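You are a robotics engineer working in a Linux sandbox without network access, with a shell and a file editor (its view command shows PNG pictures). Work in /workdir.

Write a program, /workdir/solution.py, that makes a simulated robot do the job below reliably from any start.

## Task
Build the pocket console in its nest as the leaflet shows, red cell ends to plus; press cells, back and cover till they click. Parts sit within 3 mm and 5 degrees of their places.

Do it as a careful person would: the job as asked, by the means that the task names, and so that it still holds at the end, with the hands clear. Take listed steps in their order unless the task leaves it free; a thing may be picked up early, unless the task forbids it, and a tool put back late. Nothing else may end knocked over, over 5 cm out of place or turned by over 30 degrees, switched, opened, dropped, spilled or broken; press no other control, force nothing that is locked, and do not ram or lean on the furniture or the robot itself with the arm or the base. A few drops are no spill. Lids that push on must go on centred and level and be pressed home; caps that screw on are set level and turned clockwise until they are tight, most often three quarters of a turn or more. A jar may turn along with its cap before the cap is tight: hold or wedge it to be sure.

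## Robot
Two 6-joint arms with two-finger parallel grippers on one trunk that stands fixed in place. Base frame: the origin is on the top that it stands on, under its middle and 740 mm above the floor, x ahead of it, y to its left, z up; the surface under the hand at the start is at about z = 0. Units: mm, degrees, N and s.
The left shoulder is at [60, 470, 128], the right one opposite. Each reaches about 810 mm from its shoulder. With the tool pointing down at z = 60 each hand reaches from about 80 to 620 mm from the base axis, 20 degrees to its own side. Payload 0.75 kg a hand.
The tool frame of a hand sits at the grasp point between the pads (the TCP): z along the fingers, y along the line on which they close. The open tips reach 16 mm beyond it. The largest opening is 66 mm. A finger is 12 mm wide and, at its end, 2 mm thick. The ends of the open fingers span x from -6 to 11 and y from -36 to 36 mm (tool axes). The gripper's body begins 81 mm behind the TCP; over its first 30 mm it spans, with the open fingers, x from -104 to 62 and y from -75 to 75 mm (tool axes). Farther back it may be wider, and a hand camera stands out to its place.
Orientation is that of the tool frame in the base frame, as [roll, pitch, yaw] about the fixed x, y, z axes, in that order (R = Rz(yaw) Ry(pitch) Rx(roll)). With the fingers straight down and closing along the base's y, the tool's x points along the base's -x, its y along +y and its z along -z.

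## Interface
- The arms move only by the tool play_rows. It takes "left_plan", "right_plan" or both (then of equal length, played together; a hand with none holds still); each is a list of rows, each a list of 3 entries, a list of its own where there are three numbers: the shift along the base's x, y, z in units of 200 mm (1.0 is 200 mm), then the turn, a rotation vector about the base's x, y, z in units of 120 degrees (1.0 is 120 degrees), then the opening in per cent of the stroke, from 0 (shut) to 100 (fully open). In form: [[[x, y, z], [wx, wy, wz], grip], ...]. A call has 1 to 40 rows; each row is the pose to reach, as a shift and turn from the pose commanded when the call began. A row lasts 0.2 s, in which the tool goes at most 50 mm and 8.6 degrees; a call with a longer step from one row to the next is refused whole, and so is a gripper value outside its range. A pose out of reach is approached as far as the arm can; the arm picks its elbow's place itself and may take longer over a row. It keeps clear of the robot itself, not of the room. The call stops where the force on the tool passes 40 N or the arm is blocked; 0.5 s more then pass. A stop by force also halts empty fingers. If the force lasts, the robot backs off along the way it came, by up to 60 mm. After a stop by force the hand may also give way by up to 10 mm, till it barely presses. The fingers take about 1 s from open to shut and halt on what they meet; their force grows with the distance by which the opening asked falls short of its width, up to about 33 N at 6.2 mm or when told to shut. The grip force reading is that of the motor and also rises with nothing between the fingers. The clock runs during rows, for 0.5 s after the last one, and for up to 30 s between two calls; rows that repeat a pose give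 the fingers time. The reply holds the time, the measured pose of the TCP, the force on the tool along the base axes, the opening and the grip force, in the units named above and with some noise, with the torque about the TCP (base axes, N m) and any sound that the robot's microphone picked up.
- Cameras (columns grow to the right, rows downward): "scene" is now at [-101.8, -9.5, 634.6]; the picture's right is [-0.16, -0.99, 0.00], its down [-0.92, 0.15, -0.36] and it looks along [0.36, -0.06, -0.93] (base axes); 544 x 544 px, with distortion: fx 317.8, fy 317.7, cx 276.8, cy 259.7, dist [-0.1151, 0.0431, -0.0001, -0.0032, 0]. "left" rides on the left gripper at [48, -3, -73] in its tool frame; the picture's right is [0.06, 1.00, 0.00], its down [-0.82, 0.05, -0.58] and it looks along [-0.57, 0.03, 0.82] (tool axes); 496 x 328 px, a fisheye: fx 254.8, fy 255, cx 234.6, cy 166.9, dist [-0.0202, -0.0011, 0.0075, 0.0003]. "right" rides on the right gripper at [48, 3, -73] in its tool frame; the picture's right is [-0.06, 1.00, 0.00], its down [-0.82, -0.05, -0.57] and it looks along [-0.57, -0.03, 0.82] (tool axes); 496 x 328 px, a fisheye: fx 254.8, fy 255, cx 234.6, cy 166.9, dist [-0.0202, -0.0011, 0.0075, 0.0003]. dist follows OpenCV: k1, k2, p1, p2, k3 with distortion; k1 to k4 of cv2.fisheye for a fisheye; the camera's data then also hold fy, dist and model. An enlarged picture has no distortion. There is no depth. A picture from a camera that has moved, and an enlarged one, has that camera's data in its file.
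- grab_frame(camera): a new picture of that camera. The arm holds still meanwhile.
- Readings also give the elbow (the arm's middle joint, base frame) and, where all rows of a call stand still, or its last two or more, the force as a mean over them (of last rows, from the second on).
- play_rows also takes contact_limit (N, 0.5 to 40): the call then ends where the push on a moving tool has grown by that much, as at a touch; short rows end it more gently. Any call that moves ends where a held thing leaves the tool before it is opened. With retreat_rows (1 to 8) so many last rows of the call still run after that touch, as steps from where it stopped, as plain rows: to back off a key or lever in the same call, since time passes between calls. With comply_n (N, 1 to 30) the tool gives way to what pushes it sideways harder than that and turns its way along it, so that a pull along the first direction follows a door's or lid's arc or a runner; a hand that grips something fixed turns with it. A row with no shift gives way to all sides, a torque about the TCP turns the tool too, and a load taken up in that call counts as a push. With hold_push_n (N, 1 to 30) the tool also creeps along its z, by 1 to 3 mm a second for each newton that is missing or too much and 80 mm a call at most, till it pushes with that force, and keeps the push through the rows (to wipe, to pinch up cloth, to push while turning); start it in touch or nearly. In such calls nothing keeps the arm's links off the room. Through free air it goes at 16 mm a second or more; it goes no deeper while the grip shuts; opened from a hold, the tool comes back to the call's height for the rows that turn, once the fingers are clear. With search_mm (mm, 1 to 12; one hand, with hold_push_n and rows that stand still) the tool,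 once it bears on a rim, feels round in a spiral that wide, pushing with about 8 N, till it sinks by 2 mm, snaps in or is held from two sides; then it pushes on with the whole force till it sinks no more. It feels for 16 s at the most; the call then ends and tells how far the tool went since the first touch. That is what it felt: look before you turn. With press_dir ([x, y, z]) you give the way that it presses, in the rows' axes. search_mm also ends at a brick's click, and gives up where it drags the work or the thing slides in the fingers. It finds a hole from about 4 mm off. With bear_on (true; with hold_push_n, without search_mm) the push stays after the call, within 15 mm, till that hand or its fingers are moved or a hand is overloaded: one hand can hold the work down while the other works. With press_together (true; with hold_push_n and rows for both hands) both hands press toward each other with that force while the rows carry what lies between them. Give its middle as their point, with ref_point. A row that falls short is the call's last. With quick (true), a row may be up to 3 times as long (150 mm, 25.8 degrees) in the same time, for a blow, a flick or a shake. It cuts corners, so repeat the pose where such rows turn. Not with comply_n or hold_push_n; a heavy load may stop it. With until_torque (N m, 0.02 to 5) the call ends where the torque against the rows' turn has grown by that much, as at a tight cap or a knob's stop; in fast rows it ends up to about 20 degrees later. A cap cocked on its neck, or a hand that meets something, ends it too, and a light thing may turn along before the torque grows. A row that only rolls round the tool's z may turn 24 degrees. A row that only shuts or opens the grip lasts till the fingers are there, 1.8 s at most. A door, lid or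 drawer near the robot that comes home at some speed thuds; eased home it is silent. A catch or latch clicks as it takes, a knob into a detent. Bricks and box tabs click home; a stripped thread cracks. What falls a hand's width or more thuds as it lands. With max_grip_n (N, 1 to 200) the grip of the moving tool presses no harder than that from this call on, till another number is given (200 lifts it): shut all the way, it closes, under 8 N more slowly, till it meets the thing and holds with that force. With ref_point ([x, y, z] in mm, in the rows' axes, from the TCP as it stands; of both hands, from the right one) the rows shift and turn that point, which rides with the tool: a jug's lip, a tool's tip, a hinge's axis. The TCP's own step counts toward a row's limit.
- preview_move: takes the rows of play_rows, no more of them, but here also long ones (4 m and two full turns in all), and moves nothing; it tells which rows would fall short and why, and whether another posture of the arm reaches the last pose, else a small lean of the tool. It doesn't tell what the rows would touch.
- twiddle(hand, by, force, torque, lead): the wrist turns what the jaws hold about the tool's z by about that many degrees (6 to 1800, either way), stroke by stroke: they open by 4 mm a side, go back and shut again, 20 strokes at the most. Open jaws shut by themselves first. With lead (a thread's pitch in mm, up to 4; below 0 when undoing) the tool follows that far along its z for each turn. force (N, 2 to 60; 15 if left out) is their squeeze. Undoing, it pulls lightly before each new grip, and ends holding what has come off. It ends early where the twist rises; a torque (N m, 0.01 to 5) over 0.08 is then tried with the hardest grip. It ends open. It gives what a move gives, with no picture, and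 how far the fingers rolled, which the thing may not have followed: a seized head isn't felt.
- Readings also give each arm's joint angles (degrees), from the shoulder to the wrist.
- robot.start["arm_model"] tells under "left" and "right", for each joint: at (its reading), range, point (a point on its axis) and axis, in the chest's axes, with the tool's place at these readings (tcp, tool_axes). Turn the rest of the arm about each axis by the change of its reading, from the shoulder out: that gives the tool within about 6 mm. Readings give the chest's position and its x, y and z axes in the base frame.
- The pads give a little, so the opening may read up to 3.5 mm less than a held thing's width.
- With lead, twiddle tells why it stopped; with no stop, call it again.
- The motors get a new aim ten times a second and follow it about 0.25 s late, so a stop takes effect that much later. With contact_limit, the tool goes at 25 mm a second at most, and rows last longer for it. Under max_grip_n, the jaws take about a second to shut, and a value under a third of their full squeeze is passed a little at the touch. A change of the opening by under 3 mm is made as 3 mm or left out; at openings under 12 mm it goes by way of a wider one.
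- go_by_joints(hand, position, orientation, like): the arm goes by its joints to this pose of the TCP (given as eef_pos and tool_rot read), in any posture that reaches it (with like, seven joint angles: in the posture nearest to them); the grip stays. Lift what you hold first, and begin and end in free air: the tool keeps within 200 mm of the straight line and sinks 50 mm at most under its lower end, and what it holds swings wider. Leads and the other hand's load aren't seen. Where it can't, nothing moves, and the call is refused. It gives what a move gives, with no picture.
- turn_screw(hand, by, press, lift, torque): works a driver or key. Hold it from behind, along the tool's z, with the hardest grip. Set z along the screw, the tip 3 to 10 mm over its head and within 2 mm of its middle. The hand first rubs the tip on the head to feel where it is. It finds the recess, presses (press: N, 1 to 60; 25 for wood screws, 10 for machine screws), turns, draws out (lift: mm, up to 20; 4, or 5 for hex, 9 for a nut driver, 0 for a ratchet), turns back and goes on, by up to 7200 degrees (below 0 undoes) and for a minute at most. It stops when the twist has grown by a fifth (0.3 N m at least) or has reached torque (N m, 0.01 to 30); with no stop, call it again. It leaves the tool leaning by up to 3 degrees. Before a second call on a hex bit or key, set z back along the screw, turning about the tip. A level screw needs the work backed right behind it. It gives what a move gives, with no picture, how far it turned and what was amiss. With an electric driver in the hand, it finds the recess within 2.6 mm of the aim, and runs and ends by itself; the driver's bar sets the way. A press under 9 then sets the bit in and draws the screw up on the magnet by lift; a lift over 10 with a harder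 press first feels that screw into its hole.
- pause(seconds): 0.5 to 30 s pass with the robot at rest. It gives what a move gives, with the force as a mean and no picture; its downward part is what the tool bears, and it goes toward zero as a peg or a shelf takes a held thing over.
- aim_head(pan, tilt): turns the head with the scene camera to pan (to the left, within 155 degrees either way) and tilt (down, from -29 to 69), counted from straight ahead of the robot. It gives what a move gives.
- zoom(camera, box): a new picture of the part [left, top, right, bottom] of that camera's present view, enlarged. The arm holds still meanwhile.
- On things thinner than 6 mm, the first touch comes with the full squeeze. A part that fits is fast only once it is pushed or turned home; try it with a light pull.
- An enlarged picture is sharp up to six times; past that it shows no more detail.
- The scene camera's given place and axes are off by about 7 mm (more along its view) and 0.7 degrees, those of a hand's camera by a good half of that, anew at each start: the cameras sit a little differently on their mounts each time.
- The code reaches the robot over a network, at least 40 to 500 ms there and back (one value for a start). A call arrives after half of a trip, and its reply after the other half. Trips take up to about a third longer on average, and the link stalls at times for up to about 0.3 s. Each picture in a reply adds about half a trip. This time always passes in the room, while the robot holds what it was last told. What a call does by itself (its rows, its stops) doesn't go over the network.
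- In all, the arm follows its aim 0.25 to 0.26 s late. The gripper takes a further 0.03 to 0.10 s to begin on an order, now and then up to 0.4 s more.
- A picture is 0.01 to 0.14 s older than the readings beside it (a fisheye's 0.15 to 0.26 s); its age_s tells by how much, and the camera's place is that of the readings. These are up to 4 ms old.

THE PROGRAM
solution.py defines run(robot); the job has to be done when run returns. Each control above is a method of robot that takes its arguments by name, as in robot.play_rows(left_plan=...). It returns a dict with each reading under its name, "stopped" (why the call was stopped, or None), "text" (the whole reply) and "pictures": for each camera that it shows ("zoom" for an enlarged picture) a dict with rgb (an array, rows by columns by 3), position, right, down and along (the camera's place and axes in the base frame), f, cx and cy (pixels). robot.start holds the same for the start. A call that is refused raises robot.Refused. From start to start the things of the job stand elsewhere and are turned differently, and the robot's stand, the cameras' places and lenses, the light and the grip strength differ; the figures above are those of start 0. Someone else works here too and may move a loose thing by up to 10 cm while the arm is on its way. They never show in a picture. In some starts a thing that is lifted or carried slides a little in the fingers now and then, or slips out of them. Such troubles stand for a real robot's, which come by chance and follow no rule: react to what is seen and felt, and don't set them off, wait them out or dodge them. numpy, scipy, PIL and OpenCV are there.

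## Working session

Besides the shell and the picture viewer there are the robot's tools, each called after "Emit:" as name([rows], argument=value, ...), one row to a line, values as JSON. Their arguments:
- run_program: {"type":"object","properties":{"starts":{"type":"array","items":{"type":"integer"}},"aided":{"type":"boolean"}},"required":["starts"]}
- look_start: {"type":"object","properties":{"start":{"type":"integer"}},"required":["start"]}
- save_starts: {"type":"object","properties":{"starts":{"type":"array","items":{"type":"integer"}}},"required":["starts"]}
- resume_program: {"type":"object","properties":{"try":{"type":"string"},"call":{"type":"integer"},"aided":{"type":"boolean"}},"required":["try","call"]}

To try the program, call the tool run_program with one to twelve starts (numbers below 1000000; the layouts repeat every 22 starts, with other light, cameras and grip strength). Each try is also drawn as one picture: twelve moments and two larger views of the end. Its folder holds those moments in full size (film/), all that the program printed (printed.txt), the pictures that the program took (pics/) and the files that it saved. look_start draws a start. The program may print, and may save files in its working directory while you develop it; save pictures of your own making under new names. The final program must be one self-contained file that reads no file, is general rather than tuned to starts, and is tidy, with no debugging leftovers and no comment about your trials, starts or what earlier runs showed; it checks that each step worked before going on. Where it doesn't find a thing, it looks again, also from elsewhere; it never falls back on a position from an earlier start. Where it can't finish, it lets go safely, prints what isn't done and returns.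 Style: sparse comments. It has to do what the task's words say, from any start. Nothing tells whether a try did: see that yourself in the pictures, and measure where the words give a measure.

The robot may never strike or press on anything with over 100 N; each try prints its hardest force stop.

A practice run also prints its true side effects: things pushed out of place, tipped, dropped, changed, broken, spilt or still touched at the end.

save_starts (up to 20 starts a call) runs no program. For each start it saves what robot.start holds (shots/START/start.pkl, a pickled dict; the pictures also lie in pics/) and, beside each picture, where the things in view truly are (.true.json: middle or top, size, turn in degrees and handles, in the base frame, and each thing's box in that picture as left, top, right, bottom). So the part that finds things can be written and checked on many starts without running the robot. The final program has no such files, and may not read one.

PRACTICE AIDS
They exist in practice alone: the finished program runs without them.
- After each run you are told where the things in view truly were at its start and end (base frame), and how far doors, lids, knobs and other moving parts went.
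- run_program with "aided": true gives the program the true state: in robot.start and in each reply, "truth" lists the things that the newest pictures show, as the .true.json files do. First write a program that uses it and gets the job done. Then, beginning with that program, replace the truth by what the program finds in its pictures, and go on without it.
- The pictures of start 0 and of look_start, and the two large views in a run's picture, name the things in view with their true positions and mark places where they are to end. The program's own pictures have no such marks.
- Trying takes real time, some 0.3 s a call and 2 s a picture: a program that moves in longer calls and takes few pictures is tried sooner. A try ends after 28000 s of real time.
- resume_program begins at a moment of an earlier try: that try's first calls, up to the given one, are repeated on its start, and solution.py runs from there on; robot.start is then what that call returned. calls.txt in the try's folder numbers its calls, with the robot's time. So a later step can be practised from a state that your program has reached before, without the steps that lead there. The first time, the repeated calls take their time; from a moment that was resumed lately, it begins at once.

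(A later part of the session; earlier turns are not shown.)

```bash
cd /workdir; cat src/g_bench.py; cat t37.py
```

```text
# ---------------------------------------------------------------- the things on the bench

class Fixture:
    """A tray, or the face in its nest; the calibration keeps its place."""

    def __init__(self, name, calibration, shape, under=None):
        self.name, self.calibration, self.shape, self.under = name, calibration, shape, under

    @staticmethod
    def posed(place):
        return shift(*place[:3]) @ turn(z=place[3])

    @property
    def T(self):
        return self.posed(self.calibration.of(self))


class Part:
    """A loose part; it is on a fixture, another part or a hand, or on nothing while its place is unknown.

    It goes from its home on a tray to its seat on a base, and meets that seat's rim at the entry height.
    turns is the order of its symmetry about z, and axis the one that it is round about, if any.
    pitch is the hand's lean at which its camera sees enough of the part.
    drop is the last bit that it slides in by itself, and proud how high it may stand till it is pressed home.
    tilts are other ways in which it can lie in its seat; a shaky part can topple there till the board is over it.
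    """

    def __init__(self, name, shape, tray, home, base, seat, entry, grips, presses=(), turns=1, axis=None, pitch=0,
                 squeeze=24.0, drop=0.0, proud=0.0, tilts=(), shaky=False):
        self.name, self.shape, self.tray, self.base, self.seat, self.entry = name, shape, tray, base, seat, entry
        self.grips, self.presses, self.turns, self.axis, self.tilts = grips, presses, turns, axis, tilts
        self.pitch, self.squeeze, self.drop, self.proud, self.shaky = pitch, squeeze, drop, proud, shaky
        self.on, self.local = (None, None) if home is None else (tray, shift(*home))
        self.home, self.known, self.sought, self.pressed, self.misses = self.local, home is not None, 0, 0, []
        self.points = np.vstack([skin(solid, max(1.2, shape.size / 25)) for solid in shape.solids])

    @property
    def T(self):
        return self.on.T @ self.local

    @property
    def middle(self):
        return apply(self.T, self.shape.middle)

    def put(self, on, T):
        self.on, self.local = on, inv(on.T) @ T

    def like(self, T, other):
        """Of the poses that look the same as T, the one turned most like the other."""
        if self.axis is not None:
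            return pose(T[:3, 3], between(other[:3, self.axis], T[:3, self.axis]) @ other[:3, :3])
        return max((T @ turn(z=360 * k / self.turns) for k in range(self.turns)),
                   key=lambda same: np.trace(same[:3, :3].T @ other[:3, :3]))


class Grip:
    """Jaws closing to a width on a band at a height, their ends reaching past it by the bite; or from end to end."""

    def __init__(self, width, height, bite=0.0, sides=range(0, 360, 15), endwise=False, x=0.0, y=0.0):
        self.width, self.bite, self.sides, self.endwise, self.centre = width, bite, sides, endwise, (x, y, height)

    def hand(self, side, pitch=0.0):
        tip = turn(x=np.sign(pitch) * 90) if self.endwise else turn(y=pitch)
        return shift(*self.centre) @ turn(z=side) @ tip @ shift(z=-self.bite) @ DOWN

    def pitches(self):
        sizes = np.array([90] if self.endwise else [0, 10, 20, 26, 32, 38, 45, 60, 75, 90, 105, 120, 135, 142, 150])
        return np.unique([sizes, -sizes])


def parts_list(face, keys, boards):
    """The parts in the leaflet's order."""
    across_x, across_y = (-90, 90), (0, 180)
    key_grips = [Grip(12.6, 8.5, 1.6), Grip(12.6, 9.6, 1.4), Grip(12.6, 6.6, 1.2), Grip(11, 5.5, 1.5, endwise=True)]
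    board = Part("board", board_shape(), boards, (2, 0, 14.4), face, shift(z=33.3), 3.9,
                 [Grip(49.4, 7, 1.5, across_y, x=x) for x in (13, -13)])
    back = Part("back", back_shape(), boards, (76, 0, 4), face, shift(z=WALL), 3,
                [Grip(57.8, 10, 2, across_x, y=y) for y in (0, 53, -53)],
                [Grip(49, 16.6, 0, across_x), Grip(40, 16.6, 0, across_x, y=45), Grip(40, 16.6, 0, across_x, y=-45)],
                turns=2, proud=2.5)
    return [
        Part("speaker", speaker_shape(), keys, None, face, shift(-16, 47, FLOOR), 2.6,
             [Grip(12, 6.7, 1.3), Grip(18, 2.4, 1.3), Grip(8.1, 4, 1.5, endwise=True)], axis=2),
        Part("screen", screen_shape(), keys, (52, 46, 10), face, shift(z=FLOOR), 3.8,
             [Grip(49.5, 4.2, 1.7, across_y), Grip(39.5, 4.2, 1.7, across_x)]),
        *[Part(name, round_key_shape(paint), keys, None, face, shift(x, y, 16.8), 5.3, key_grips, axis=2, drop=2)
          for name, paint, x, y in (("teal key", TEAL, 9, 42), ("orange key", ORANGE, 1, 57))],
        Part("cross key", cross_key_shape(), keys, None, face, shift(-3, -50, 16.95), 5.2,
             [Grip(25, 9.4, 1.5), Grip(25, 8.2, 1.6), Grip(11, 5.5, 1.5, endwise=True)], turns=4, pitch=-20, drop=1),
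        *[Part(name, shoulder_key_shape(), keys, (-50.5, home, 10), face, shift(27.55, seat, FLOOR), 9.9,
               [Grip(7.75, 6.5, 1.7, across_x), Grip(21.2, 4.7, 0.5, across_y, x=3),
                Grip(25.8, 4.7, 1.2, across_y, x=-2.5)], tilts=(-25, -10, 10, 25), shaky=True)
          for name, home, seat in (("left shoulder key", 34, 52), ("right shoulder key", -30, -52))],
        Part("oval pad", oval_pad_shape(), keys, (-2, -58, 10), face, shift(5, 49.5, 25.3) @ turn(z=28.07), 2.6,
             [Grip(14.7, 4.9, 1.4, across_x)], turns=2, squeeze=10),
        Part("round pad", round_pad_shape(), keys, (54, -60, 10), face, shift(-3, -50, 24.9), 2.8,
             [Grip(25.1, 5, 1.1)], turns=4, squeeze=10),
        board,
        *[Part(name, cell_shape(), boards, (home, -46, 14.2), board, shift(seat, 0, 7.3), 8.5,
               [Grip(10, 0, 2.0, across_x)], [Grip(14, 5, 0, across_y)], axis=1, proud=4.5)
          for name, home, seat in (("far cell", -56, 13), ("near cell", -88, -13))],
        back,
        Part("cover", cover_shape(), boards, (-72, 46, 11.6), back, shift(z=13.7), 3.1,
             [Grip(width, height, bite, sides) for height, bite in ((5.7, 1.3), (4, 0))
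              for width, sides in ((46.4, across_x), (56.2, across_y))],
             [Grip(20, 7, 0, across_x)], turns=2, proud=2, tilts=(180,))]


GOOD = 0.62
YAWS = np.array([0, 30, -30, 60, -60, 90, -90, 120, -120, 150, -150, 180])


def vantage(point, distance, yaw, slant):
    """The hand's pose whose camera sees a point over the fingers, slant degrees from the upright."""
    T = turn(z=yaw) @ turn(y=20 - slant) @ DOWN
    seen = np.array([44, 0, -88]) + rot([0, -20, 0]) @ [0, 0, distance]
    return pose(point - T[:3, :3] @ seen, T[:3, :3])


class Bench:
    """What stands where, and how to get a hand there and look at it."""

    def __init__(self, robot):
        self.robot, self.calibration = robot, Calibration()
        self.head = Head(robot, self.calibration)
        self.face = Fixture("face", self.calibration, face_shape(), nest_shape())
        self.keys = Fixture("key tray", self.calibration, key_tray_shape())
        self.boards = Fixture("board tray", self.calibration, board_tray_shape())
        self.left = Arm(robot, "left", self.calibration, self.boards)
        self.right = self.busy = Arm(robot, "right", self.calibration, self.keys)
        self.fixtures, self.parts = [], parts_list(self.face, self.keys, self.boards)

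    def bodies(self, *without):
        known = [part for part in self.parts if self.ground(part) is not None]
        return ([TABLE, FEET] + [(fixture.under, fixture.T) for fixture in self.fixtures if fixture.under]
                + [(thing.shape, thing.T) for thing in self.fixtures + known if thing not in without])

    def clutter(self):
        return [POST, (CLUTTER, shift(*self.face.T[:3, 3]))] if self.face in self.fixtures else [POST]

    def ground(self, thing):
        """The fixture or hand that a thing rests on in the end."""
        while isinstance(thing, Part):
            thing = thing.on
        return thing if isinstance(thing, Arm) or thing in self.fixtures else None

    def nearest(self, point):
        return min(self.fixtures, key=lambda f: (f.under or f.shape).clearance(apply(inv(f.T), [point]), 400))

    def level(self, point, *without):
        """The height of what lies under a point."""
        return 200 - cast(self.bodies(*without), np.r_[point[:2], 200], np.array([[0, 0, -1.0]]))[0][0]

    def hidden(self, point, part, arm, hand):
        """Whether something other than the part stands between a point and the camera of a hand so placed."""
        eye = (hand @ arm.camera)[:3, 3]
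        return cast(self.bodies(part), eye, unit([point - eye]))[0][0] < np.linalg.norm(point - eye) - 15

    def clearance(self, points, bodies, within=4.0):
        return min(shape.clearance(apply(inv(T), points), within) for shape, T in bodies)

    def room_for(self, hand, width, bodies):
        """The gap that the fingers keep; the hand's bulk must keep 8 mm more."""
        fingers, bulk = hand_points(width)
        return min(self.clearance(apply(hand, fingers), bodies),
                   self.clearance(apply(hand, bulk), bodies + self.clutter(), 12) - 8)

    # ---- moving

    def skyline(self, arm, poses):
        """The height of the tallest thing along a way."""
        line = np.vstack([np.linspace(A[:2, 3], B[:2, 3], 20) for A, B in zip(poses, poses[1:])])
        reach, tops = 45 + (arm.load.shape.size if arm.load else 0), [13.0]
        for shape, P in self.bodies(arm.load)[2:]:
            near = cdist(apply(P, shape.middles)[:, :2], line).min(1) < shape.radii + reach
            tops += [apply(P, np.r_[s.low, s.high])[:, 2].max() for s, n in zip(shape.solids, near) if n]
        return max(tops)

    def way(self, arm, T, *onward):
        """Joint readings that lead to a pose low over whatever stands between, if one can go on from there."""
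        load = [apply(arm.load.local, arm.load.points)] if arm.load else []
        points = np.vstack([*hand_points(round(arm.width)), *load])
        bend, aisle = shift(45) @ blend(arm.T, T, 0.5), [shift(215 - P[0, 3]) @ P for P in (arm.T, T)]
        for floor, via in [*product((0, 70, 110, 160), ([], [bend], aisle[:1], aisle)), (110, [arm.stand_by])]:
            stops = [arm.T, *via, T]
            top = self.skyline(arm, stops)
            rises = [max(top + 8 - apply(P, points)[:, 2].min(), floor - P[2, 3]) for P in stops]
            stops = [arm.above(P, rise) if rise > 1 else P for P, rise in zip(stops, rises)]
            with suppress(NoWay):
                path = arm.route(stops[int(rises[0] <= 1):] + [T] * int(rises[-1] > 1))
                hands = [arm.posed(q=q) for q in [arm.q] + path]
                aloft = [P for P in hands if min(np.linalg.norm(np.delete(gap(P, end), 2)) for end in (arm.T, T)) > 12]
                rooms = [self.room_for(P, round(arm.width), [TABLE, FEET]) for P in hands]
                if (all(apply(P, points)[:, 2].min() > top + 4 for P in aloft)
                        and min(rooms) > min(rooms[0], rooms[-1], 2) - 1
                        and arm.can_follow(path + arm.route(onward, path[-1]))):
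                    return path
        return None

    def travel(self, arm, T):
        path = self.way(arm, T)
        if path is None:
            raise NoWay(f"the {arm.name} hand has no way to {np.round(T[:3, 3])}")
        arm.follow(path)
        if arm.lost:
            arm.regain()

    def park(self, arm):
        if np.linalg.norm(gap(arm.T, arm.stand_by)) > 30:
            self.travel(arm, arm.stand_by)

    def take_turn(self, arm):
        self.park(self.left if arm is self.right else self.right)
        self.busy = arm
        if not arm.calibrated:
            self.calibrate(arm)

    def view_from(self, arm, point, distance, yaws, slant):
        """Goes to the first of the vantages that is free and in easy reach, and tells its yaw."""
        bodies = self.bodies(arm.load)
        for further, steeper in ((0, 0), (30, 0), (60, 0), (0, 20), (30, 20), (30, 35), (100, 0), (60, 35)):
            for yaw in yaws:
                T = vantage(point, distance + further, yaw, min(slant + steeper, 65))
                q = arm.solve(T)
                if q is not None and arm.leeway(q) > 8 and self.room_for(T, round(arm.width), bodies) > 3.9:
                    with suppress(NoWay):
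                        self.travel(arm, T)
                        return yaw
        raise NoWay(f"the {arm.name} hand has no view of {np.round(point)}")

    # ---- fixtures

    def around(self, *without):
        bodies = self.bodies(*without)
        return lambda view: bodies + view.own

    def hunt(self, view, fixture, reach):
        """Fits a fixture that may be well off its expected place."""
        others, shape, best = self.around(fixture)(view), fixture.shape, Fit(fixture.T)
        sight, wide = unit(view.T[:3, 3] - fixture.T[:3, 3]), (20, 20, 20, 5, 5, 5)
        for depth in (0, 8, -8, 16, -16):
            T = slide(view, shape, shift(*depth * sight) @ fixture.T, others, reach, (-6, -3, 0, 3, 6))[0]
            for span in (6, 3):
                moved = [(s, T @ inv(fixture.T) @ P) for s, P in others[2:-len(view.own) or None]]
                found = fit([view], shape, T, moved + view.own + [(TABLE[0], T)], span, wide)
                T = found.T
            best = max(best, found, key=lambda f: f.score * min(1, f.count / 60))
        return best

    def survey(self, eye, fixture, views=None, centre=None):
        """Measures a fixture, and with it the eye's own errors; tells whether it was made out."""
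        views = views or [eye.picture()]
        doubt, found = self.calibration.doubt(eye, fixture), Fit(fixture.T)
        if doubt < 2:
            found = fit(views, fixture.shape, fixture.T, self.around(fixture), 1.5, (2, 2, 1.5, 1, 1, 1), centre=centre)
        if found.score < GOOD + 0.08:
            found = max(found, self.hunt(views[0], fixture, np.clip(3 * doubt, 10, 40)), key=lambda f: f.score)
        if found.score < GOOD or found.count < 40:
            return False
        if np.linalg.norm(gap(found.T, fixture.T)[:2]) > 2.5 + 4 * doubt:
            self.calibration.enter(fixture, self.calibration.of(fixture), [20, 20, 0.3, 10])
        self.calibration.observe(eye, fixture, found)
        return True

    def overview(self, fixture):
        return self.head.picture(fixture.T[:3, 3] + [0, 0, 10], 1.15 * fixture.shape.size + 25)

    def find_fixture(self, fixture):
        """Searches the head's picture for a fixture; tells whether it was found."""
        if fixture in self.fixtures:
            self.fixtures.remove(fixture)
        group = [(shape, np.eye(4)) for shape in (fixture.shape, fixture.under) if shape]
        group += [(part.shape, part.local) for part in self.parts if part.on is fixture]
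        sheet = Sheet(self.head.picture(), self.bodies(), np.array([160, 0, 10.0]), (180, 430), 3.0)
        self.fixtures.append(fixture)
        merit, yaw = sheet.merit(group, np.arange(-60, 61, 4))
        for spot in sheet.peaks(merit, fixture.shape.size, 3):
            self.calibration.enter(fixture, [*sheet.points[spot][:2], 0, yaw[spot]], [12, 12, 0.7, 3])
            if self.survey(self.head, fixture, [self.overview(fixture)]):
                return True
        return False

    def look_round(self):
        """Lets the head check that the fixtures stand where they are thought to."""
        self.park(self.left)
        self.park(self.right)
        for fixture in list(self.fixtures):
            place = self.calibration.of(fixture).copy()
            if not (self.survey(self.head, fixture, [self.overview(fixture)]) or self.find_fixture(fixture)):
                self.calibration.enter(fixture, place, [1.5, 1.5, 0.3, 1])  # something lies on it

    def calibrate(self, arm):
        inward = -np.sign(arm.base[1])
        self.park(arm)
        arm.find_fingers()
        for fixture, distance, yaw, slant in ((arm.tray, 220, 0, 20), (arm.tray, 190, 90 * inward, 40),
                                              (self.face, 180, 90 * inward, 15), (self.face, 170, 0, 30)):
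            for attempt in range(3):
                self.view_from(arm, fixture.T[:3, 3], distance + 25 * attempt, yaw + YAWS, slant)
                if self.survey(arm, fixture):
                    break
                if attempt:
                    self.look_round()
            else:
                raise Trouble(f"the {arm.name} hand could not measure the {fixture.name}")
        arm.calibrated = True
exec(open('/workdir/dev2.py').read())
for d in sorted(glob.glob('runs/*/log.pkl')):
    if int(d[5:8])<20: continue
    try: L=pickle.load(open(d,'rb'))
    except Exception as e: continue
    R=[l for l in L['log'] if l['kind']=='read' and l['arm']=='left' and l['T'] is not None]
    for k in range(8,len(R)-2):
        a,b=R[k],R[k+1]
        if abs(a['w']-57.4)<1 and b['w']>63 and 35<a['T'][2,3]<50 and abs(a['T'][0,3]-170)<5:
            pre=any(l.get('extra',{}).get('heard') for l in R[k-8:k+1])
            later=[round(l['t']-b['t']) for l in R[k+2:k+45] if l.get('extra',{}).get('heard')][:1]
            fz=[l['f'][2] for l in R[k-4:k+2]]
            cl=[ (c,n) for c,n in zip(R[k+2:k+45],R[k+3:k+46]) if n.get('extra',{}).get('heard') and abs(n['w']-49)<3][:1]
            print(d[5:17],'PRE ' if pre else 'REL ' if b.get('extra',{}).get('heard') else '    ','z',[round(float(l['T'][2,3]),1) for l in R[k-3:k+2]],'fz',fz,'clickF',cl[0][0]['f'][2] if cl else '', 'w',a['w'])
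```

```bash
cd /workdir; cat src/*.py exp/p1.py > solution.py; echo "MODE,N=2,2" >> solution.py; cat src/e_models.py | sed -n 1,183p
```

```text
# ---------------------------------------------------------------- the kit
# Frames: x away from the robot, y to its left, z up, each part as it lies in the finished console.

MAT, TAN, PURPLE, STEEL, IVORY = (120, 165, 148), (205, 192, 168), (140, 95, 195), (170, 174, 184), (215, 212, 202)
ORANGE, TEAL, RED, GREEN = (225, 120, 52), (30, 140, 145), (205, 55, 55), (35, 115, 62)
WHITE, GREY, SLATE, DARK, BLACK = (215, 217, 222), (160, 163, 170), (92, 96, 110), (62, 62, 68), (46, 46, 50)
SIGNS = (-1, 1)
FLOOR, WALL = 22.0, 31.75


def face_shape():
    cuts = [slab(0, 0, 33.2, 44.2, 19.9, FLOOR),
            disc(9, 42, 5.55, 19, FLOOR + 0.02), disc(1, 57, 5.55, 19, FLOOR + 0.02),
            slab(-3, -50, 21.9, 7.9, 19, FLOOR), slab(-3, -50, 7.9, 21.9, 19, FLOOR)]
    solids = [slab(0, 0, 58, 144, 20, FLOOR, PURPLE, holes=cuts),
              slab(0, 0, 33.2, 44.2, 19.1, 19.2, (160, 168, 162), traced=False),
              block(-29, -27.15, -72, 72, FLOOR, WALL, PURPLE), block(27.15, 29, -40.5, 40.5, FLOOR, WALL, PURPLE),
              disc(-16, 47, 10.2, FLOOR, 24.45, PURPLE, holes=[disc(-16, 47, 9.33, FLOOR, 24.45)])]
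    solids += [disc(x, y, 7.37, FLOOR - 0.03, FLOOR + 0.04, paint, holes=[disc(x, y, 5.55, 20, 23, traced=False)])
               for x, y, paint in ((9, 42, (55, 165, 175)), (1, 57, ORANGE))]
    solids += [slab(-20.5 + 3 * i, 47, 1.2, 11.1, FLOOR - 0.03, FLOOR + 0.04, DARK) for i in range(4)]
    for x, y in ((19.5, 30), (-19.1, -32)):
        solids += [disc(x, y, 2.9, FLOOR, 32, PURPLE), disc(x, y, 1.5, 32, 35.2, PURPLE),
                   disc(x, y, 1.5, 35.2, 36.9, PURPLE, r1=0.45)]
    for b in SIGNS:
        solids += [block(-27.15, 29, b * 70.15, b * 72, FLOOR, WALL, PURPLE),
                   block(27.15, 29, b * 63.5, b * 70.15, FLOOR, WALL, PURPLE),
                   block(21.8, 23, b * 42, b * 62, FLOOR, 25.5, PURPLE),
                   disc(17, b * 66, 2.15, FLOOR, 32, PURPLE), disc(-21, b * 65.7, 2.15, FLOOR, 32, PURPLE)]
        for a in SIGNS:
            solids += [block(a * 20.5, a * 21.7, b * 19.1, b * 25.5, FLOOR, 25.7, PURPLE),
                       block(a * 15, a * 20.5, b * 25.5, b * 26.7, FLOOR, 25.7, PURPLE),
                       block(a * 25.2, a * 26.9, b * 20, b * 28, FLOOR, 34.4, PURPLE),
                       block(a * 12, a * 20, b * 68.2, b * 69.9, FLOOR, 34.4, PURPLE)]
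    return Shape(solids)


def nest_shape():
    clamps = [clamp for s in SIGNS for clamp in (block(s * 30.2, s * 37, -25.9, 25.9, 14.5, 24.3, IVORY),
                                                 block(-19.9, 19.9, s * 73, s * 80, 14.5, 24.3, IVORY))]
    return Shape([slab(0, 0, 94.1, 182.3, 0, 14.5, STEEL)] + clamps)


def tray_shape(x, y, stands):
    solids = [slab(0, 0, 2 * x, 2 * y, 0, 4, TAN), block(x - 2.65, x, -39, 39, 9.9, 30, traced=False)]
    for s in SIGNS:
        solids += [block(s * x, s * (x - 2.65), -y, y, 4, 9.9, TAN),
                   block(2.65 - x, x - 2.65, s * y, s * (y - 2.65), 4, 9.9, TAN)]
    return Shape(solids + stands)


def key_tray_shape():
    stands = [(54, -14, 21.7, 21.7), (-2, 56, 15.7, 15.7), (-2, 18, 10.6, 10.6), (-2, -14.4, 10.6, 10.6),
              (-50.6, 34, 9.8, 21.9), (-50.6, -30, 9.8, 21.9), (54, -60, 18, 18), (-2, -58, 10, 25.8)]
    return tray_shape(89.8, 94.8, [slab(*stand, 4, 10, TAN) for stand in stands]
                      + [slab(52, 46, 32, 42, 4, 10, TAN, traced=False)])


def board_tray_shape():
    cradles = [slab(x, y, 16, 5, 4, 12, TAN, traced=False) for x in (-56, -88) for y in (-61, -31)]
    rails = [rail for s in SIGNS for rail in (slab(2, s * 43.7, 39, 6, 4, 14.4, TAN, traced=False),
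                                              slab(-72, 46 + s * 16, 35, 4.5, 4, 11.9, TAN, traced=False))]
    return tray_shape(124.7, 94.8, cradles + rails)


def speaker_shape():
    return Shape([disc(0, 0, 8.25, 0, 0.75, r1=9), disc(0, 0, 9, 0.75, 4),
                  disc(0, 0, 9, 4, 4.7, r1=6), disc(0, 0, 6, 4.7, 8),
                  disc(0, 0, 5.9, 8, 8.02, WHITE, traced=False), disc(0, 0, 4.52, 8.02, 8.05, DARK),
                  disc(0, 0, 8.2, -0.02, 0, WHITE, traced=False), disc(0, 0, 7.75, -0.02, -0.05, DARK)])


def screen_shape():
    return Shape([slab(0, 0, 39.5, 49.5, 0.1, 7.15, (120, 115, 108)),
                  slab(0, 0, 39.5, 49.5, 7.1, 7.2, WHITE, traced=False),
                  block(-19.75, -8.8, -13.1, 13.1, 7.2, 7.28, (220, 140, 70))])


def round_key_shape(paint):
    return Shape([disc(0, 0, 4, 0, 0.9, paint, r1=4.84), disc(0, 0, 4.84, 0.9, 5.3, paint),
                  disc(0, 0, 6.3, 5.3, 11, paint, holes=[disc(0, 0, 4.35, 8.25, 11)])])


def cross_key_shape():
    return Shape([slab(0, 0, 20.2, 6.26, 0.35, 5.02, DARK), slab(0, 0, 6.26, 20.2, 0.35, 5.02, DARK),
                  disc(0, 0, 12.47, 5.02, 11.02, DARK, holes=[disc(0, 0, 9.56, 8, 11.02)]),
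                  disc(0, 0, 3, 0, 0.35, DARK, traced=False)])


def shoulder_key_shape():
    return Shape([block(-0.95, 3.9, -10.6, 10.6, 0, 9.4, GREY), block(-3.85, -0.95, -12.9, 12.9, 0, 9.4, GREY)])


def oval_pad_shape():
    a = np.linspace(0, np.pi, 17)
    end = np.c_[7.35 * np.cos(a), 7.35 * np.sin(a) + 8.45]
    solids = [prism(np.vstack([end, -end]), 3.2, 6.25, WHITE)]
    for y in (-8.5, 8.5):
        solids += [disc(0, y, 2.16, 6.25, 6.45, DARK), disc(0, y, 3.5, 0, 3.2, WHITE, traced=False)]
    return Shape(solids)


def round_pad_shape():
    dots = [disc(x, y, 2.16, 6.3, 6.5, DARK) for x, y in ((7.5, 0), (0, 7.5), (-7.5, 0), (0, -7.5))]
    return Shape([disc(0, 0, 12.57, 3.5, 5.7, WHITE), disc(0, 0, 12.57, 5.7, 6.3, WHITE, r1=11.97),
                  disc(0, 0, 8.5, 0, 3.5, WHITE, traced=False)] + dots)


def board_shape():
    solids = [slab(0, 0, 48, 134, 0, 1.55, GREEN, holes=[disc(19.5, 30, 2, -1, 1.55), disc(-19.1, -32, 2, -1, 1.55)]),
              slab(4, -48, 14, 14, 1.55, 3.05, BLACK), slab(-4, 44, 15.9, 7.7, 1.55, 3.55, BLACK),
              slab(-18.9, -48, 8.1, 9.3, 1.55, 5.2)] + [disc(x, 58, 3.15, 1.55, 8.1, (25, 35, 70)) for x in (-2, 10)]
    for x in (-13, 13):
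        solids += [slab(x, 0, 11, 45.2, 1.55, 2.3, BLACK), block(x - 6.55, x + 6.55, -24.75, -22.55, 9.8, 10.7, RED)]
        for b in SIGNS:
            solids.append(block(x - 6.5, x + 6.5, b * 22.6, b * 24.7, 1.55, 10.6, BLACK))
            solids += [block(x + a * 5.6, x + a * 7.1, b * 13, b * 19, 1.55, 7.6, BLACK) for a in SIGNS]
    return Shape(solids)


def cell_shape():
    pieces = [disc(0, 0, 5.08, -21.3, -10.2, RED), disc(0, 0, 5.08, -10.2, 21.65, (66, 68, 80)),
              disc(0, 0, 5.08, 21.65, 22.1, WHITE, r1=4.6, traced=False), disc(0, 0, 1.8, -22.2, -21.3, traced=False)]
    return Shape([piece.moved(turn(x=-90)) for piece in pieces])


def back_shape():
    cuts = [slab(0, 0, 43, 52, 14.7, 16.6), slab(0, 0, 54.3, 140.3, -1, 14.8)]
    return Shape([slab(0, 0, 57.8, 143.8, 0, 16.6, PURPLE, holes=cuts)])


def cover_shape():
    return Shape([slab(0, 0, 46.4, 56.2, 3.5, 7, SLATE), slab(0, 0, 41.3, 49.8, 0.7, 3.5, SLATE),
                  slab(0, 0, 38, 48, 7, 8.2, SLATE, traced=False)])


@lru_cache(maxsize=None)
def jaws(width):
    """Both fingers in the hand's frame, whose origin lies between their ends."""
    solids = []
    for s in SIGNS:
        def cut(x0, x1, y0, y1):
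            return [(x, s * (width / 2 + y)) for x, y in ((x0, y0), (x1, y0), (x1, y1), (x0, y1))]
        waist = cut(-19.3, 13.1, 3.95, 19.5)
        solids += [prism(waist, -40, 0, BLACK, cut(-5.04, 5.04, -0.13, 1.45)),
                   prism(cut(-27, 18, 6.2, 24), -62, -40, BLACK, waist, traced=False),
                   prism(cut(10, 27, 6, 24), -68, -54, BLACK, cut(10, 25, 5.5, 23), traced=False)]
    shape = Shape(solids)
    outer = shape.edges[:, :2, 2].max(1) > -39
    shape.edges, shape.hollow = shape.edges[outer], shape.hollow[outer]
    return shape


def skin(solid, pitch, part=1.0):
    """Points all over a solid's sides, from its high end over the given part of its length."""
    length, points = np.linalg.norm(solid.high - solid.low, axis=1).max() * part, []
    for s in np.linspace(0, part, 2 + int(length / pitch)):
        ring = solid.high + s * (solid.low - solid.high)
        for a, b in zip(ring, np.roll(ring, -1, 0)):
            points.append(np.linspace(a, b, 1 + int(np.linalg.norm(b - a) / pitch), endpoint=False))
    return np.vstack(points)


@lru_cache(maxsize=None)
def hand_points(width):
    """The fingers, with the strips that their ends sweep on the way in, and the bulk behind them."""
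    fingers = jaws(width).solids
    swept = [block(-5, 5, s * width / 2, s * (width / 2 + 0.1), -12, 0) for s in SIGNS]
    bulk = [block(-108, 58, -75, 75, -127, -96), block(-40, 40, -40, 40, -230, -127),
            slab(0, 0, 42, 42, -25, 0).moved(shift(44, 0, -88) @ turn(y=-35))]
    return (np.vstack([skin(f, 1.3, 0.3) for f in fingers[::3]] + [skin(s, 2.0) for s in swept]
                      + [skin(f, 5.0) for f in fingers]), np.vstack([skin(b, 18.0) for b in bulk]))


TABLE = Shape([block(-400, 900, -900, 900, -30, 0, MAT, traced=False)]), np.eye(4)
FEET = Shape([prism(circle(60, y, r, 8), z0, z1, traced=False) for y in (-470, 470)
              for r, z0, z1 in ((105, 0, 12.5), (65, 12.5, 80))] + [disc(0, 0, 48, 0, 40, traced=False)]), np.eye(4)
POST = Shape([disc(0, 0, 34, 40, 600)]), np.eye(4)
CLUTTER = Shape([prism(rectangle(148, 430, -310, 350), 0, 270, top=rectangle(220, 430, -310, 350)),
                 prism(rectangle(60, 215, -610, -398), 0, 100, top=rectangle(85, 190, -580, -425)),
                 block(50, 190, 450, 590, 0, 45)])  # room for the leaflet and the heaps of cloth, from the nest
```

Emit:
resume_program(try="022_start11", call=987, aided=true)

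```text
start 11: the program ran to its end; ended at 1328 s after 16 calls; force stops 0; side effects: console back is still touched; picture: runs/045_start11/film.png
truly, at the start (base frame, mm): screen module middle [192.0, -169.0, 14.0], turned -90.0 degrees; small speaker middle [43.0, -121.0, 9.0], turned 129.0 degrees; cross keycap middle [92.0, -317.0, 11.0], turned -175.0 degrees; round orange keycap middle [77.0, -130.0, 10.0], turned -17.0 degrees; round teal keycap middle [58.0, -207.0, 10.0], turned 64.0 degrees; shoulder keycap middle [90.0, -181.0, 15.0], turned -90.0 degrees; shoulder keycap middle [90.0, -245.0, 15.0], turned -90.0 degrees; round contact pad middle [194.0, -275.0, 13.0], turned -90.0 degrees; oval contact pad middle [138.0, -273.0, 13.0], turned -90.0 degrees; console main board middle [145.0, 248.0, 20.0], turned -95.0 degrees; small cell middle [83.0, 207.0, 14.0], turned -95.0 degrees; small cell middle [51.0, 210.0, 14.0], turned -95.0 degrees; console back middle [219.0, 242.0, 12.0], turned -95.0 degrees; battery cover middle [75.0, 300.0, 15.0], turned -95.0 degrees; pocket console leaflet middle [414.0, -60.0, 133.0], turned -92.0 degrees; console face middle [170.0, 20.0, 29.0], turned -90.0 degrees
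truly, at the end (base frame, mm): shoulder keycap middle [197.0, -32.0, 27.0], turned -90.0 degrees; console main board middle [169.0, 21.0, 38.0], turned -90.0 degrees; small cell middle [182.0, 21.0, 40.0], turned -90.0 degrees; small cell middle [156.0, 21.0, 42.0], turned -90.0 degrees; console back middle [170.0, 20.0, 40.0], turned -90.0 degrees; battery cover middle [75.0, 300.0, 15.0], turned -95.0 degrees; console face middle [170.0, 20.0, 29.0], turned -90.0 degrees; assembly nest middle [170.0, 20.0, 13.0], turned -90.0 degrees; key tray middle [140.0, -215.0, 15.0], turned -90.0 degrees; orange t-shirt middle [299.0, -480.0, 30.0], its own corners (two of the hem, then the upper outer ends) [[221.0, -459.0, 2.0], [288.0, -509.0, 5.0], [286.0, -565.0, 1.0], [243.0, -391.0, 1.0]], the middle of its top edge [396.0, -505.0, 9.0], 18% lying open; board tray middle [143.0, 249.0, 15.0], turned -95.0 degrees; pocket console leaflet middle [414.0, -60.0, 133.0], turned -92.0 degrees
ease [167.4, 21.7, 61.2] [0.8, 3.2, 0.2] None
ease [167.3, 21.6, 61.4] [0.7, -0.9, -1.9] None
open [167.5, 21.5, 61.7] [1.3, -1.7, -1.7] 65.9 None None [('back', [169.0, 20.0, 42.0], [33.0, 50.0], 0), ('face', [170.0, 20.0, 29.0], [20.0, 37.0], 0)]
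shut [167.5, 21.1, 61.8] [3.6, -7.2, 0.0] 57.3 None None [('back', [169.0, 20.0, 42.0], [33.0, 50.0], 0), ('face', [170.0, 20.0, 29.0], [20.0, 37.0], 0)]
push [167.4, 21.2, 61.8] [-0.3, -0.7, 0.4] 57.3 None None [('back', [169.0, 20.0, 42.0], [33.0, 50.0], 0), ('face', [170.0, 20.0, 29.0], [20.0, 37.0], 0)]
push [167.4, 21.5, 61.6] [1.1, -2.3, 6.4] 57.3 None None [('back', [169.0, 20.0, 42.0], [33.0, 50.0], 0), ('face', [170.0, 20.0, 29.0], [20.0, 37.0], 0)]
push [167.5, 21.6, 61.5] [-0.3, 2.2, 9.9] 57.3 None None [('back', [169.0, 20.0, 41.0], [33.0, 50.0], 0), ('face', [170.0, 20.0, 29.0], [20.0, 37.0], 0)]
push [167.5, 21.6, 61.3] [-2.2, 5.5, 12.3] 57.3 None None [('back', [169.0, 20.0, 41.0], [33.0, 50.0], 0), ('face', [170.0, 20.0, 29.0], [20.0, 37.0], 0)]
push [167.9, 21.3, 60.4] [-0.1, 3.1, 15.7] 57.3 snap None [('back', [170.0, 20.0, 40.0], [32.0, 49.0], 0), ('face', [170.0, 20.0, 29.0], [20.0, 37.0], 0)]
```

```bash
cd /workdir; python t37.py 2>&1 | tail -120
```

```text
021_start1/l      z [42.1, 42.1, 42.0, 42.1, 38.8] fz [13.4, 14.4, 14.0, 16.5, 11.7, 3.9] clickF 21.6 w 57.4
021_start11/ REL  z [45.5, 45.4, 45.2, 45.4, 45.3] fz [11.2, 11.7, 9.6, 13.7, 5.5, 1.5] clickF  w 57.3
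021_start2/l      z [41.4, 41.4, 41.3, 41.4, 39.5] fz [2.6, 9.7, 10.8, 12.1, 5.8, 1.1] clickF 14.7 w 57.3
021_start5/l      z [43.9, 43.9, 43.9, 43.9, 30.6] fz [20.3, 21.1, 20.3, 19.8, 15.8, 4.3] clickF  w 57.9
021_start7/l      z [41.3, 41.2, 41.2, 41.3, 38.2] fz [11.7, 13.8, 12.6, 13.9, 8.6, 3.7] clickF 20.8 w 57.4
022_start11/ REL  z [42.5, 42.4, 42.4, 42.5, 40.9] fz [11.5, 11.1, 14.1, 12.8, 7.5, 4.4] clickF  w 57.3
022_start12/      z [41.6, 41.5, 41.6, 41.6, 41.4] fz [11.2, 10.1, 11.8, 12.0, 6.1, 1.5] clickF 14.7 w 57.5
022_start13/ PRE  z [40.3, 40.3, 40.3, 40.3, 37.1] fz [12.1, 13.0, 12.3, 12.0, 9.8, 4.2] clickF  w 57.3
022_start14/      z [45.7, 45.6, 45.6, 45.7, 45.5] fz [9.1, 7.7, 9.9, 9.9, 2.7, 3.2] clickF 19.6 w 57.4
023_start24/      z [40.7, 40.7, 40.7, 40.8, 38.4] fz [9.6, 10.3, 11.1, 10.8, 10.2, 3.6] clickF 14.8 w 57.3
024_start15/ PRE  z [40.8, 40.8, 40.1, 40.1, 39.9] fz [6.4, 10.7, 11.8, 12.8, 5.4, 1.9] clickF  w 57.4
024_start3/l      z [40.0, 40.0, 40.0, 40.0, 40.0] fz [6.9, 12.6, 11.7, 12.6, 5.9, 1.5] clickF 17.1 w 57.4
024_start9/l      z [41.1, 41.1, 41.0, 41.1, 39.8] fz [3.5, 9.9, 8.8, 9.5, 5.0, 2.3] clickF 11.5 w 57.4
025_start30/      z [43.4, 41.9, 41.2, 41.2, 41.1] fz [3.2, 3.6, 4.0, 5.8, 3.8, 0.1] clickF 12.3 w 57.4
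025_start41/      z [39.2, 39.2, 39.2, 39.2, 39.0] fz [6.2, 10.3, 8.4, 9.8, 6.1, -0.4] clickF 25.6 w 57.3
025_start44/      z [40.8, 40.6, 39.9, 39.9, 39.9] fz [3.1, 8.7, 10.4, 10.1, 6.8, 1.2] clickF  w 57.2
025_start44/      z [41.4, 41.4, 41.3, 41.3, 41.3] fz [9.7, 10.2, 10.8, 13.5, 7.6, 1.3] clickF  w 57.2
025_start45/      z [41.4, 41.4, 41.3, 41.4, 39.9] fz [13.8, 13.5, 14.5, 14.9, 9.9, 5.6] clickF 14.6 w 57.1
025_start51/      z [40.4, 40.3, 40.3, 40.4, 39.1] fz [12.1, 12.3, 13.3, 13.4, 6.5, 3.0] clickF 21.7 w 57.4
025_start55/      z [41.0, 41.0, 41.0, 41.1, 40.8] fz [13.3, 14.1, 14.6, 13.9, 8.4, 4.3] clickF 16.6 w 57.4
025_start56/      z [41.5, 41.4, 41.3, 41.4, 39.8] fz [7.3, 9.2, 9.2, 11.0, 5.3, 4.3] clickF 22.1 w 57.4
025_start57/      z [41.7, 41.7, 41.7, 41.8, 41.6] fz [5.5, 6.0, 4.6, 8.5, -1.8, -0.2] clickF 20.4 w 57.4
027_start47/      z [40.0, 40.0, 40.0, 40.1, 40.0] fz [2.7, 7.0, 6.3, 6.4, 0.7, 0.8] clickF 13.9 w 57.4
027_start52/      z [42.3, 42.2, 42.1, 42.0, 40.4] fz [11.3, 12.0, 13.6, 15.4, 11.3, 3.5] clickF 22.2 w 57.4
027_start53/      z [41.3, 41.3, 41.3, 41.5, 40.6] fz [12.0, 12.0, 13.4, 12.7, 2.9, -0.3] clickF 17.2 w 57.2
027_start58/      z [40.4, 40.4, 40.3, 40.4, 40.4] fz [6.7, 7.4, 8.8, 8.6, 2.8, 0.8] clickF 11.7 w 57.4
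027_start59/      z [40.2, 40.2, 40.2, 40.2, 40.0] fz [9.4, 9.2, 8.2, 9.9, 4.3, -0.9] clickF 22.4 w 57.1
027_start63/      z [39.5, 39.3, 39.3, 39.4, 39.2] fz [7.2, 7.4, 10.9, 10.2, 5.2, 1.0] clickF 19.1 w 57.4
027_start68/      z [40.9, 40.9, 40.9, 41.2, 41.0] fz [4.7, 10.4, 12.0, 7.6, -0.4, 3.7] clickF 21.6 w 57.3
032_start100      z [41.8, 41.7, 41.7, 41.8, 41.6] fz [11.5, 11.0, 12.3, 12.1, 3.1, 1.9] clickF 19.7 w 57.4
032_start102      z [40.8, 40.8, 40.8, 40.8, 40.7] fz [8.0, 9.1, 9.7, 9.1, 3.9, 1.9] clickF 19.5 w 57.4
032_start108      z [44.3, 44.3, 44.2, 44.3, 44.0] fz [6.7, 8.9, 8.5, 10.5, 4.5, 2.4] clickF 23.8 w 57.4
032_start130      z [40.3, 40.3, 40.3, 40.3, 40.3] fz [10.7, 9.4, 8.7, 9.9, 3.3, -0.4] clickF 14.6 w 57.2
032_start152      z [44.0, 41.8, 40.1, 39.9, 40.0] fz [-1.2, 4.9, 3.5, 4.9, 1.1, -0.6] clickF 17.3 w 57.5
032_start174      z [41.3, 41.4, 41.2, 41.3, 41.1] fz [2.9, 3.2, 5.7, 9.4, 1.9, 3.3] clickF 10.9 w 57.5
032_start86/      z [47.5, 47.4, 47.4, 47.5, 46.7] fz [11.3, 11.2, 12.1, 13.0, 9.4, 4.0] clickF 10.8 w 57.2
032_start89/ PRE  z [42.8, 42.0, 41.2, 41.3, 40.2] fz [5.2, 5.4, 13.9, 12.0, 2.3, 4.2] clickF  w 57.2
032_start91/      z [40.1, 40.1, 40.1, 40.2, 40.2] fz [12.3, 13.1, 13.5, 12.4, 6.3, 1.5] clickF 8.2 w 57.3
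032_start97/      z [41.1, 41.0, 41.0, 41.1, 41.1] fz [11.7, 13.0, 15.4, 16.5, 7.6, 1.2] clickF 13.4 w 57.5
043_start199 PRE  z [47.6, 47.5, 46.4, 46.4, 45.5] fz [10.5, 11.8, 11.2, 12.1, 9.9, 0.1] clickF  w 57.4
043_start200      z [40.6, 40.6, 40.6, 40.7, 40.4] fz [10.3, 11.2, 13.0, 11.6, 7.1, 2.6] clickF 8.2 w 57.4
043_start201      z [40.0, 40.0, 39.9, 40.0, 40.0] fz [8.1, 8.2, 7.5, 8.4, 4.8, 1.7] clickF 21.3 w 57.2
043_start205      z [41.1, 41.1, 41.0, 41.1, 40.0] fz [8.4, 8.1, 7.8, 7.7, 2.3, 3.7] clickF 19.0 w 57.2
043_start206      z [45.7, 45.6, 45.6, 45.7, 45.6] fz [9.3, 9.8, 12.1, 9.0, 4.1, 0.3] clickF 14.5 w 57.4
043_start207 REL  z [41.3, 41.3, 41.3, 41.4, 41.4] fz [12.6, 13.5, 12.0, 13.6, 8.2, 1.2] clickF  w 57.4
043_start209      z [41.7, 41.7, 41.7, 41.8, 41.0] fz [7.4, 12.0, 11.5, 11.6, 6.0, 2.3] clickF  w 57.3
```

```bash
cd /workdir; cat exp/log.py; cat build.sh; grep -n -i "cell\|heard\|snap" runs/022_start11/say.txt | tail -40
```

```text
import pickle, time
LOG=[]; _P=[]; T00=time.time()
def say(*a):
    _P.append(' '.join(str(np.round(x,2)) if isinstance(x,(float,np.ndarray,np.floating)) else str(x) for x in a)); open('say.txt','a').write(_P[-1]+'\n')
np.set_printoptions(precision=2,suppress=True,linewidth=200,legacy="1.25")
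NPIC=[0]; VIEWS={}; NOW=[0.0]; BENCH=[None]
_pic=Eye.picture
def _picture(self,point=None,radius=0.0):
    v=_pic(self,point,radius); NPIC[0]+=1; v.n=NPIC[0]; v.eye=self.name; v.width=getattr(self,'width',0)
    d={k:x for k,x in v.__dict__.items() if k not in('rgb','own','slopes')}; d['hand']=self.T; d['t']=NOW[0]; d['q']=getattr(self,'q',None)
    d['jpg']=cv2.imencode('.jpg',v.rgb[...,::-1],[cv2.IMWRITE_JPEG_QUALITY,96,cv2.IMWRITE_JPEG_SAMPLING_FACTOR,cv2.IMWRITE_JPEG_SAMPLING_FACTOR_444])[1]
    b=BENCH[0]
    if b: d['world']={t.name:t.T for t in b.fixtures+[p for p in b.parts if b.ground(p) is not None]}
    VIEWS[v.n]=d
    return v
Eye.picture=_picture
_read=Arm.read
_se=Arm.settle
def _settle(self):
    T0=self.T; n0=len(LOG); _se(self); d=gap(T0,self.T)
    if np.linalg.norm(d[:3])>0.35: say('     DRIFT',d,len(LOG)-n0)
Arm.settle=_settle
def _rd(self,reply):
    _read(self,reply); NOW[0]=reply['time']; self.reply=reply
    LOG.append(dict(kind='read',arm=self.name,t=reply['time'],q=self.q.copy(),T=self.T if self in self.calibration.slots else None,cmd=getattr(self,'command',None),w=self.width,opening=getattr(self,'opening',66),f=reply[self.name+'_ft_force'],ff=reply[self.name+'_finger_force'],stopped=reply.get('stopped'),truth=reply.get('truth'),
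       extra={k:v for k,v in reply.items() if not k.startswith(('stops','left','right','chest','head','pictures','text','truth','time','stopped','arm_model'))}))
    if LOG[-1]['extra'] or reply.get('stopped'): say('     EXTRA',LOG[-1]['extra'],reply.get('stopped'))
    for line in reply.get('text','').split('\n'):
        if any(w in line.lower() for w in ('click','sound','thud','heard')): say('     TEXT',line)
Arm.read=_rd
import traceback
def _short(x):
    if isinstance(x,Fit): return f'Fit({x.score:.2f},{int(x.count)})'
    if isinstance(x,(Part,Fixture,Eye)): return x.name
    if isinstance(x,np.ndarray) and x.shape==(4,4): return f'<{x[0,3]:.1f} {x[1,3]:.1f} {x[2,3]:.1f} l{lean(x):.0f}>'
    if isinstance(x,np.ndarray): return str(x) if x.size<7 else '..'
    if isinstance(x,(float,np.floating)): return f'{x:.2f}'
    if isinstance(x,(tuple,list)): return '('+' '.join(_short(y) for y in x[:7])+')'
    if isinstance(x,Grip): return f'grip{x.width}/{x.centre[2]}'
    return str(x)[:40]
DEPTH=[0]
def watch(cls,name,args=True):
    f=getattr(cls,name)
    def g(self,*a,**k):
        t0=NOW[0]; n0=len(LOG); DEPTH[0]+=1; r='?'
        try:
            r=f(self,*a,**k); return r
        except Exception as e: r='!! '+str(e); raise
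        finally:
            DEPTH[0]-=1; calls=sum(l['kind']=='read' for l in LOG[n0:])
            if name=='fit_in': say('     WALL',round(time.time()-T00),'cpu',round(time.process_time())); dump()
            say(f'{t0:4.0f}+{NOW[0]-t0:<3.0f}#{NPIC[0]:<3}'+' '*DEPTH[0]+name,*([_short(x) for x in a[:args if args is not True else 9]] if args else []),f'[{calls}]','->',r if isinstance(r,str) else _short(r),*([self.left(a[0]),gap(self.T,a[0])[3:].round(1)] if isinstance(self,Arm) else []))
            LOG.append(dict(kind='call',name=name,t0=t0,t=NOW[0],n0=n0,a=[x for x in a if isinstance(x,np.ndarray)]))
    setattr(cls,name,g)
for n in ('creep','guide','align'): watch(Arm,n,1)
for n in ('take_stock','study','locate','choose_grasp','resting','pick','set_down','seat','let_go','fit_in','attempt','press','recover','look_round','calibrate'): watch(Builder,n,2)
_lih=Builder.look_in_hand
def _look(self,arm):
    L=arm.load.local.copy(); n0=len(LOG); r=_lih(self,arm); m=shift(*arm.load.shape.middle); say('     in hand',f'#{NPIC[0]}',r,[round(l['score'],2) for l in LOG[n0:] if l['kind']=='fit'],gap(L@m,arm.load.local@m),'at',(arm.load.local@m)[:3,3],'hold z',(arm.hold@m)[2,3],'w',arm.width); return r
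Builder.look_in_hand=_look
_fit=fit
def fit(views,shape,T,*a,**k):
    F=_fit(views,shape,T,*a,**k); b=BENCH[0]
    name=([t.name for t in [b.face,b.keys,b.boards]+b.parts if t.shape is shape] or ['other'])[0] if b else '?'
    LOG.append(dict(kind='fit',name=name,views=[getattr(v,'n',0) for v in views],T0=T,T=F.T,score=F.score,count=F.count,t=NOW[0]))
    return F
_obs=Calibration.observe
def _observe(self,eye,fixture,found):
    c=shift(*apply(inv(found.T),found.centre)); d=gap(fixture.T@c,found.T@c); _obs(self,eye,fixture,found)
    say(f'{NOW[0]:4.0f}    #{NPIC[0]:<3}   obs',eye.name,fixture.name,found.score,int(found.count),d,eye.trim)
Calibration.observe=_observe
_bi=Bench.__init__
def _binit(self,robot):
    _bi(self,robot); BENCH[0]=self
Bench.__init__=_binit
def dump(): pickle.dump(dict(log=LOG,views=VIEWS),open('log.pkl','wb'))
_sits=Builder.inspect
def _s(self,arm,part):
    r=_sits(self,arm,part); F=[l for l in LOG if l['kind']=='fit'][-7 if part.shaky else -3:]; goal=part.base.T@part.seat; c=shift(*part.shape.middle); miss=gap(goal@c,part.like(part.T,goal)@c)
    say(f'{NOW[0]:4.0f}    #{NPIC[0]:<3}   SITS',part.name,np.round(r,1),miss.round(1),round(max(f['score'] for f in F),2),'C'*self.robot.clicks); return r
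Builder.inspect=_s
_push=Arm.push
def _p(self,way):
    T=self.T; _push(self,way); say('     push',gap(T,self.T),'z',self.T[2,3],'f',np.array(self.reply[self.name+'_ft_force']),BENCH[0].robot.clicks)
Arm.push=_p
_cf=Arm.can_follow
def _c(self,path):
    pm=self.robot.preview_move; box=[]
    class R:
        def preview_move(s,**k): r=pm(**k); box.append(r['text']); return r
    robot,self.robot=self.robot,R()
    try: r=_cf(self,path)
    finally: self.robot=robot
    if not r: say('     ORACLE',len(path),round(min(map(self.leeway,path))),self.posed(q=path[-1])[:3,3].round(),box[0][28:130])
    return r
Arm.can_follow=_c
_mv=Arm.move
def _m(self,*poses):
    _mv(self,*poses); LOG.append(dict(kind='move',arm=self.name,t=NOW[0],miss=gap(poses[-1],self.T),T=poses[-1]))
Arm.move=_m
_run=run
def run(robot):
    try: _run(robot)
    except Exception: say(traceback.format_exc()[-1500:]); print('CRASH')
    finally: dump()

_ga=Listener.__getattr__
def _g(self,control):
    f=_ga(self,control)
    def c(**k):
        r=f(**k)
        if r.get('heard'): say('     HEARD',control,r['heard'],self.clicks)
        return r
    return c
Listener.__getattr__=_g
#!/bin/sh
cat src/*.py exp/log.py exp/$1.py > ${2:-solution.py}
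363:1064+0  #203   choose_grasp left far cell [0] -> (grip10/0 <0.0 0.0 -2.0 l180> 18)
370:1064+23 #206  pick left far cell [13] -> None
386:1138    #217   SITS far cell [0.3 1.1] [ 0.1  0.2  1.1  0.  -0.   0.3] 0.95 
388:     EXTRA {'heard': 'snap'} None
389:     TEXT heard: snap
394:1138+29 #217  press left far cell [19] -> None
397:1173    #221   SITS far cell [1.8 1.7] [-0.7  1.7  1.7 -0.   0.   0.6] 0.83 C
398:1064+108#221 attempt far cell [64] -> True
400:1064+108#221fit_in far cell [64] -> None
401:1173+0  #221   choose_grasp left near cell [0] -> (grip10/0 <0.0 0.0 -2.0 l180> 18)
408:1173+26 #224  pick left near cell [13] -> None
418:     EXTRA {'heard': 'snap'} None
419:     TEXT heard: snap
426:1255    #235   SITS near cell [0.6 1.1] [ 0.5 -0.3  1.1 -0.1  0.  -0.1] 0.94 C
427:1173+82 #235 attempt near cell [44] -> True
429:1173+82 #235fit_in near cell [44] -> None
449:     EXTRA {'heard': 'snap'} None
450:     TEXT heard: snap
498:     EXTRA {'heard': 'snap'} None
499:     TEXT heard: snap
```

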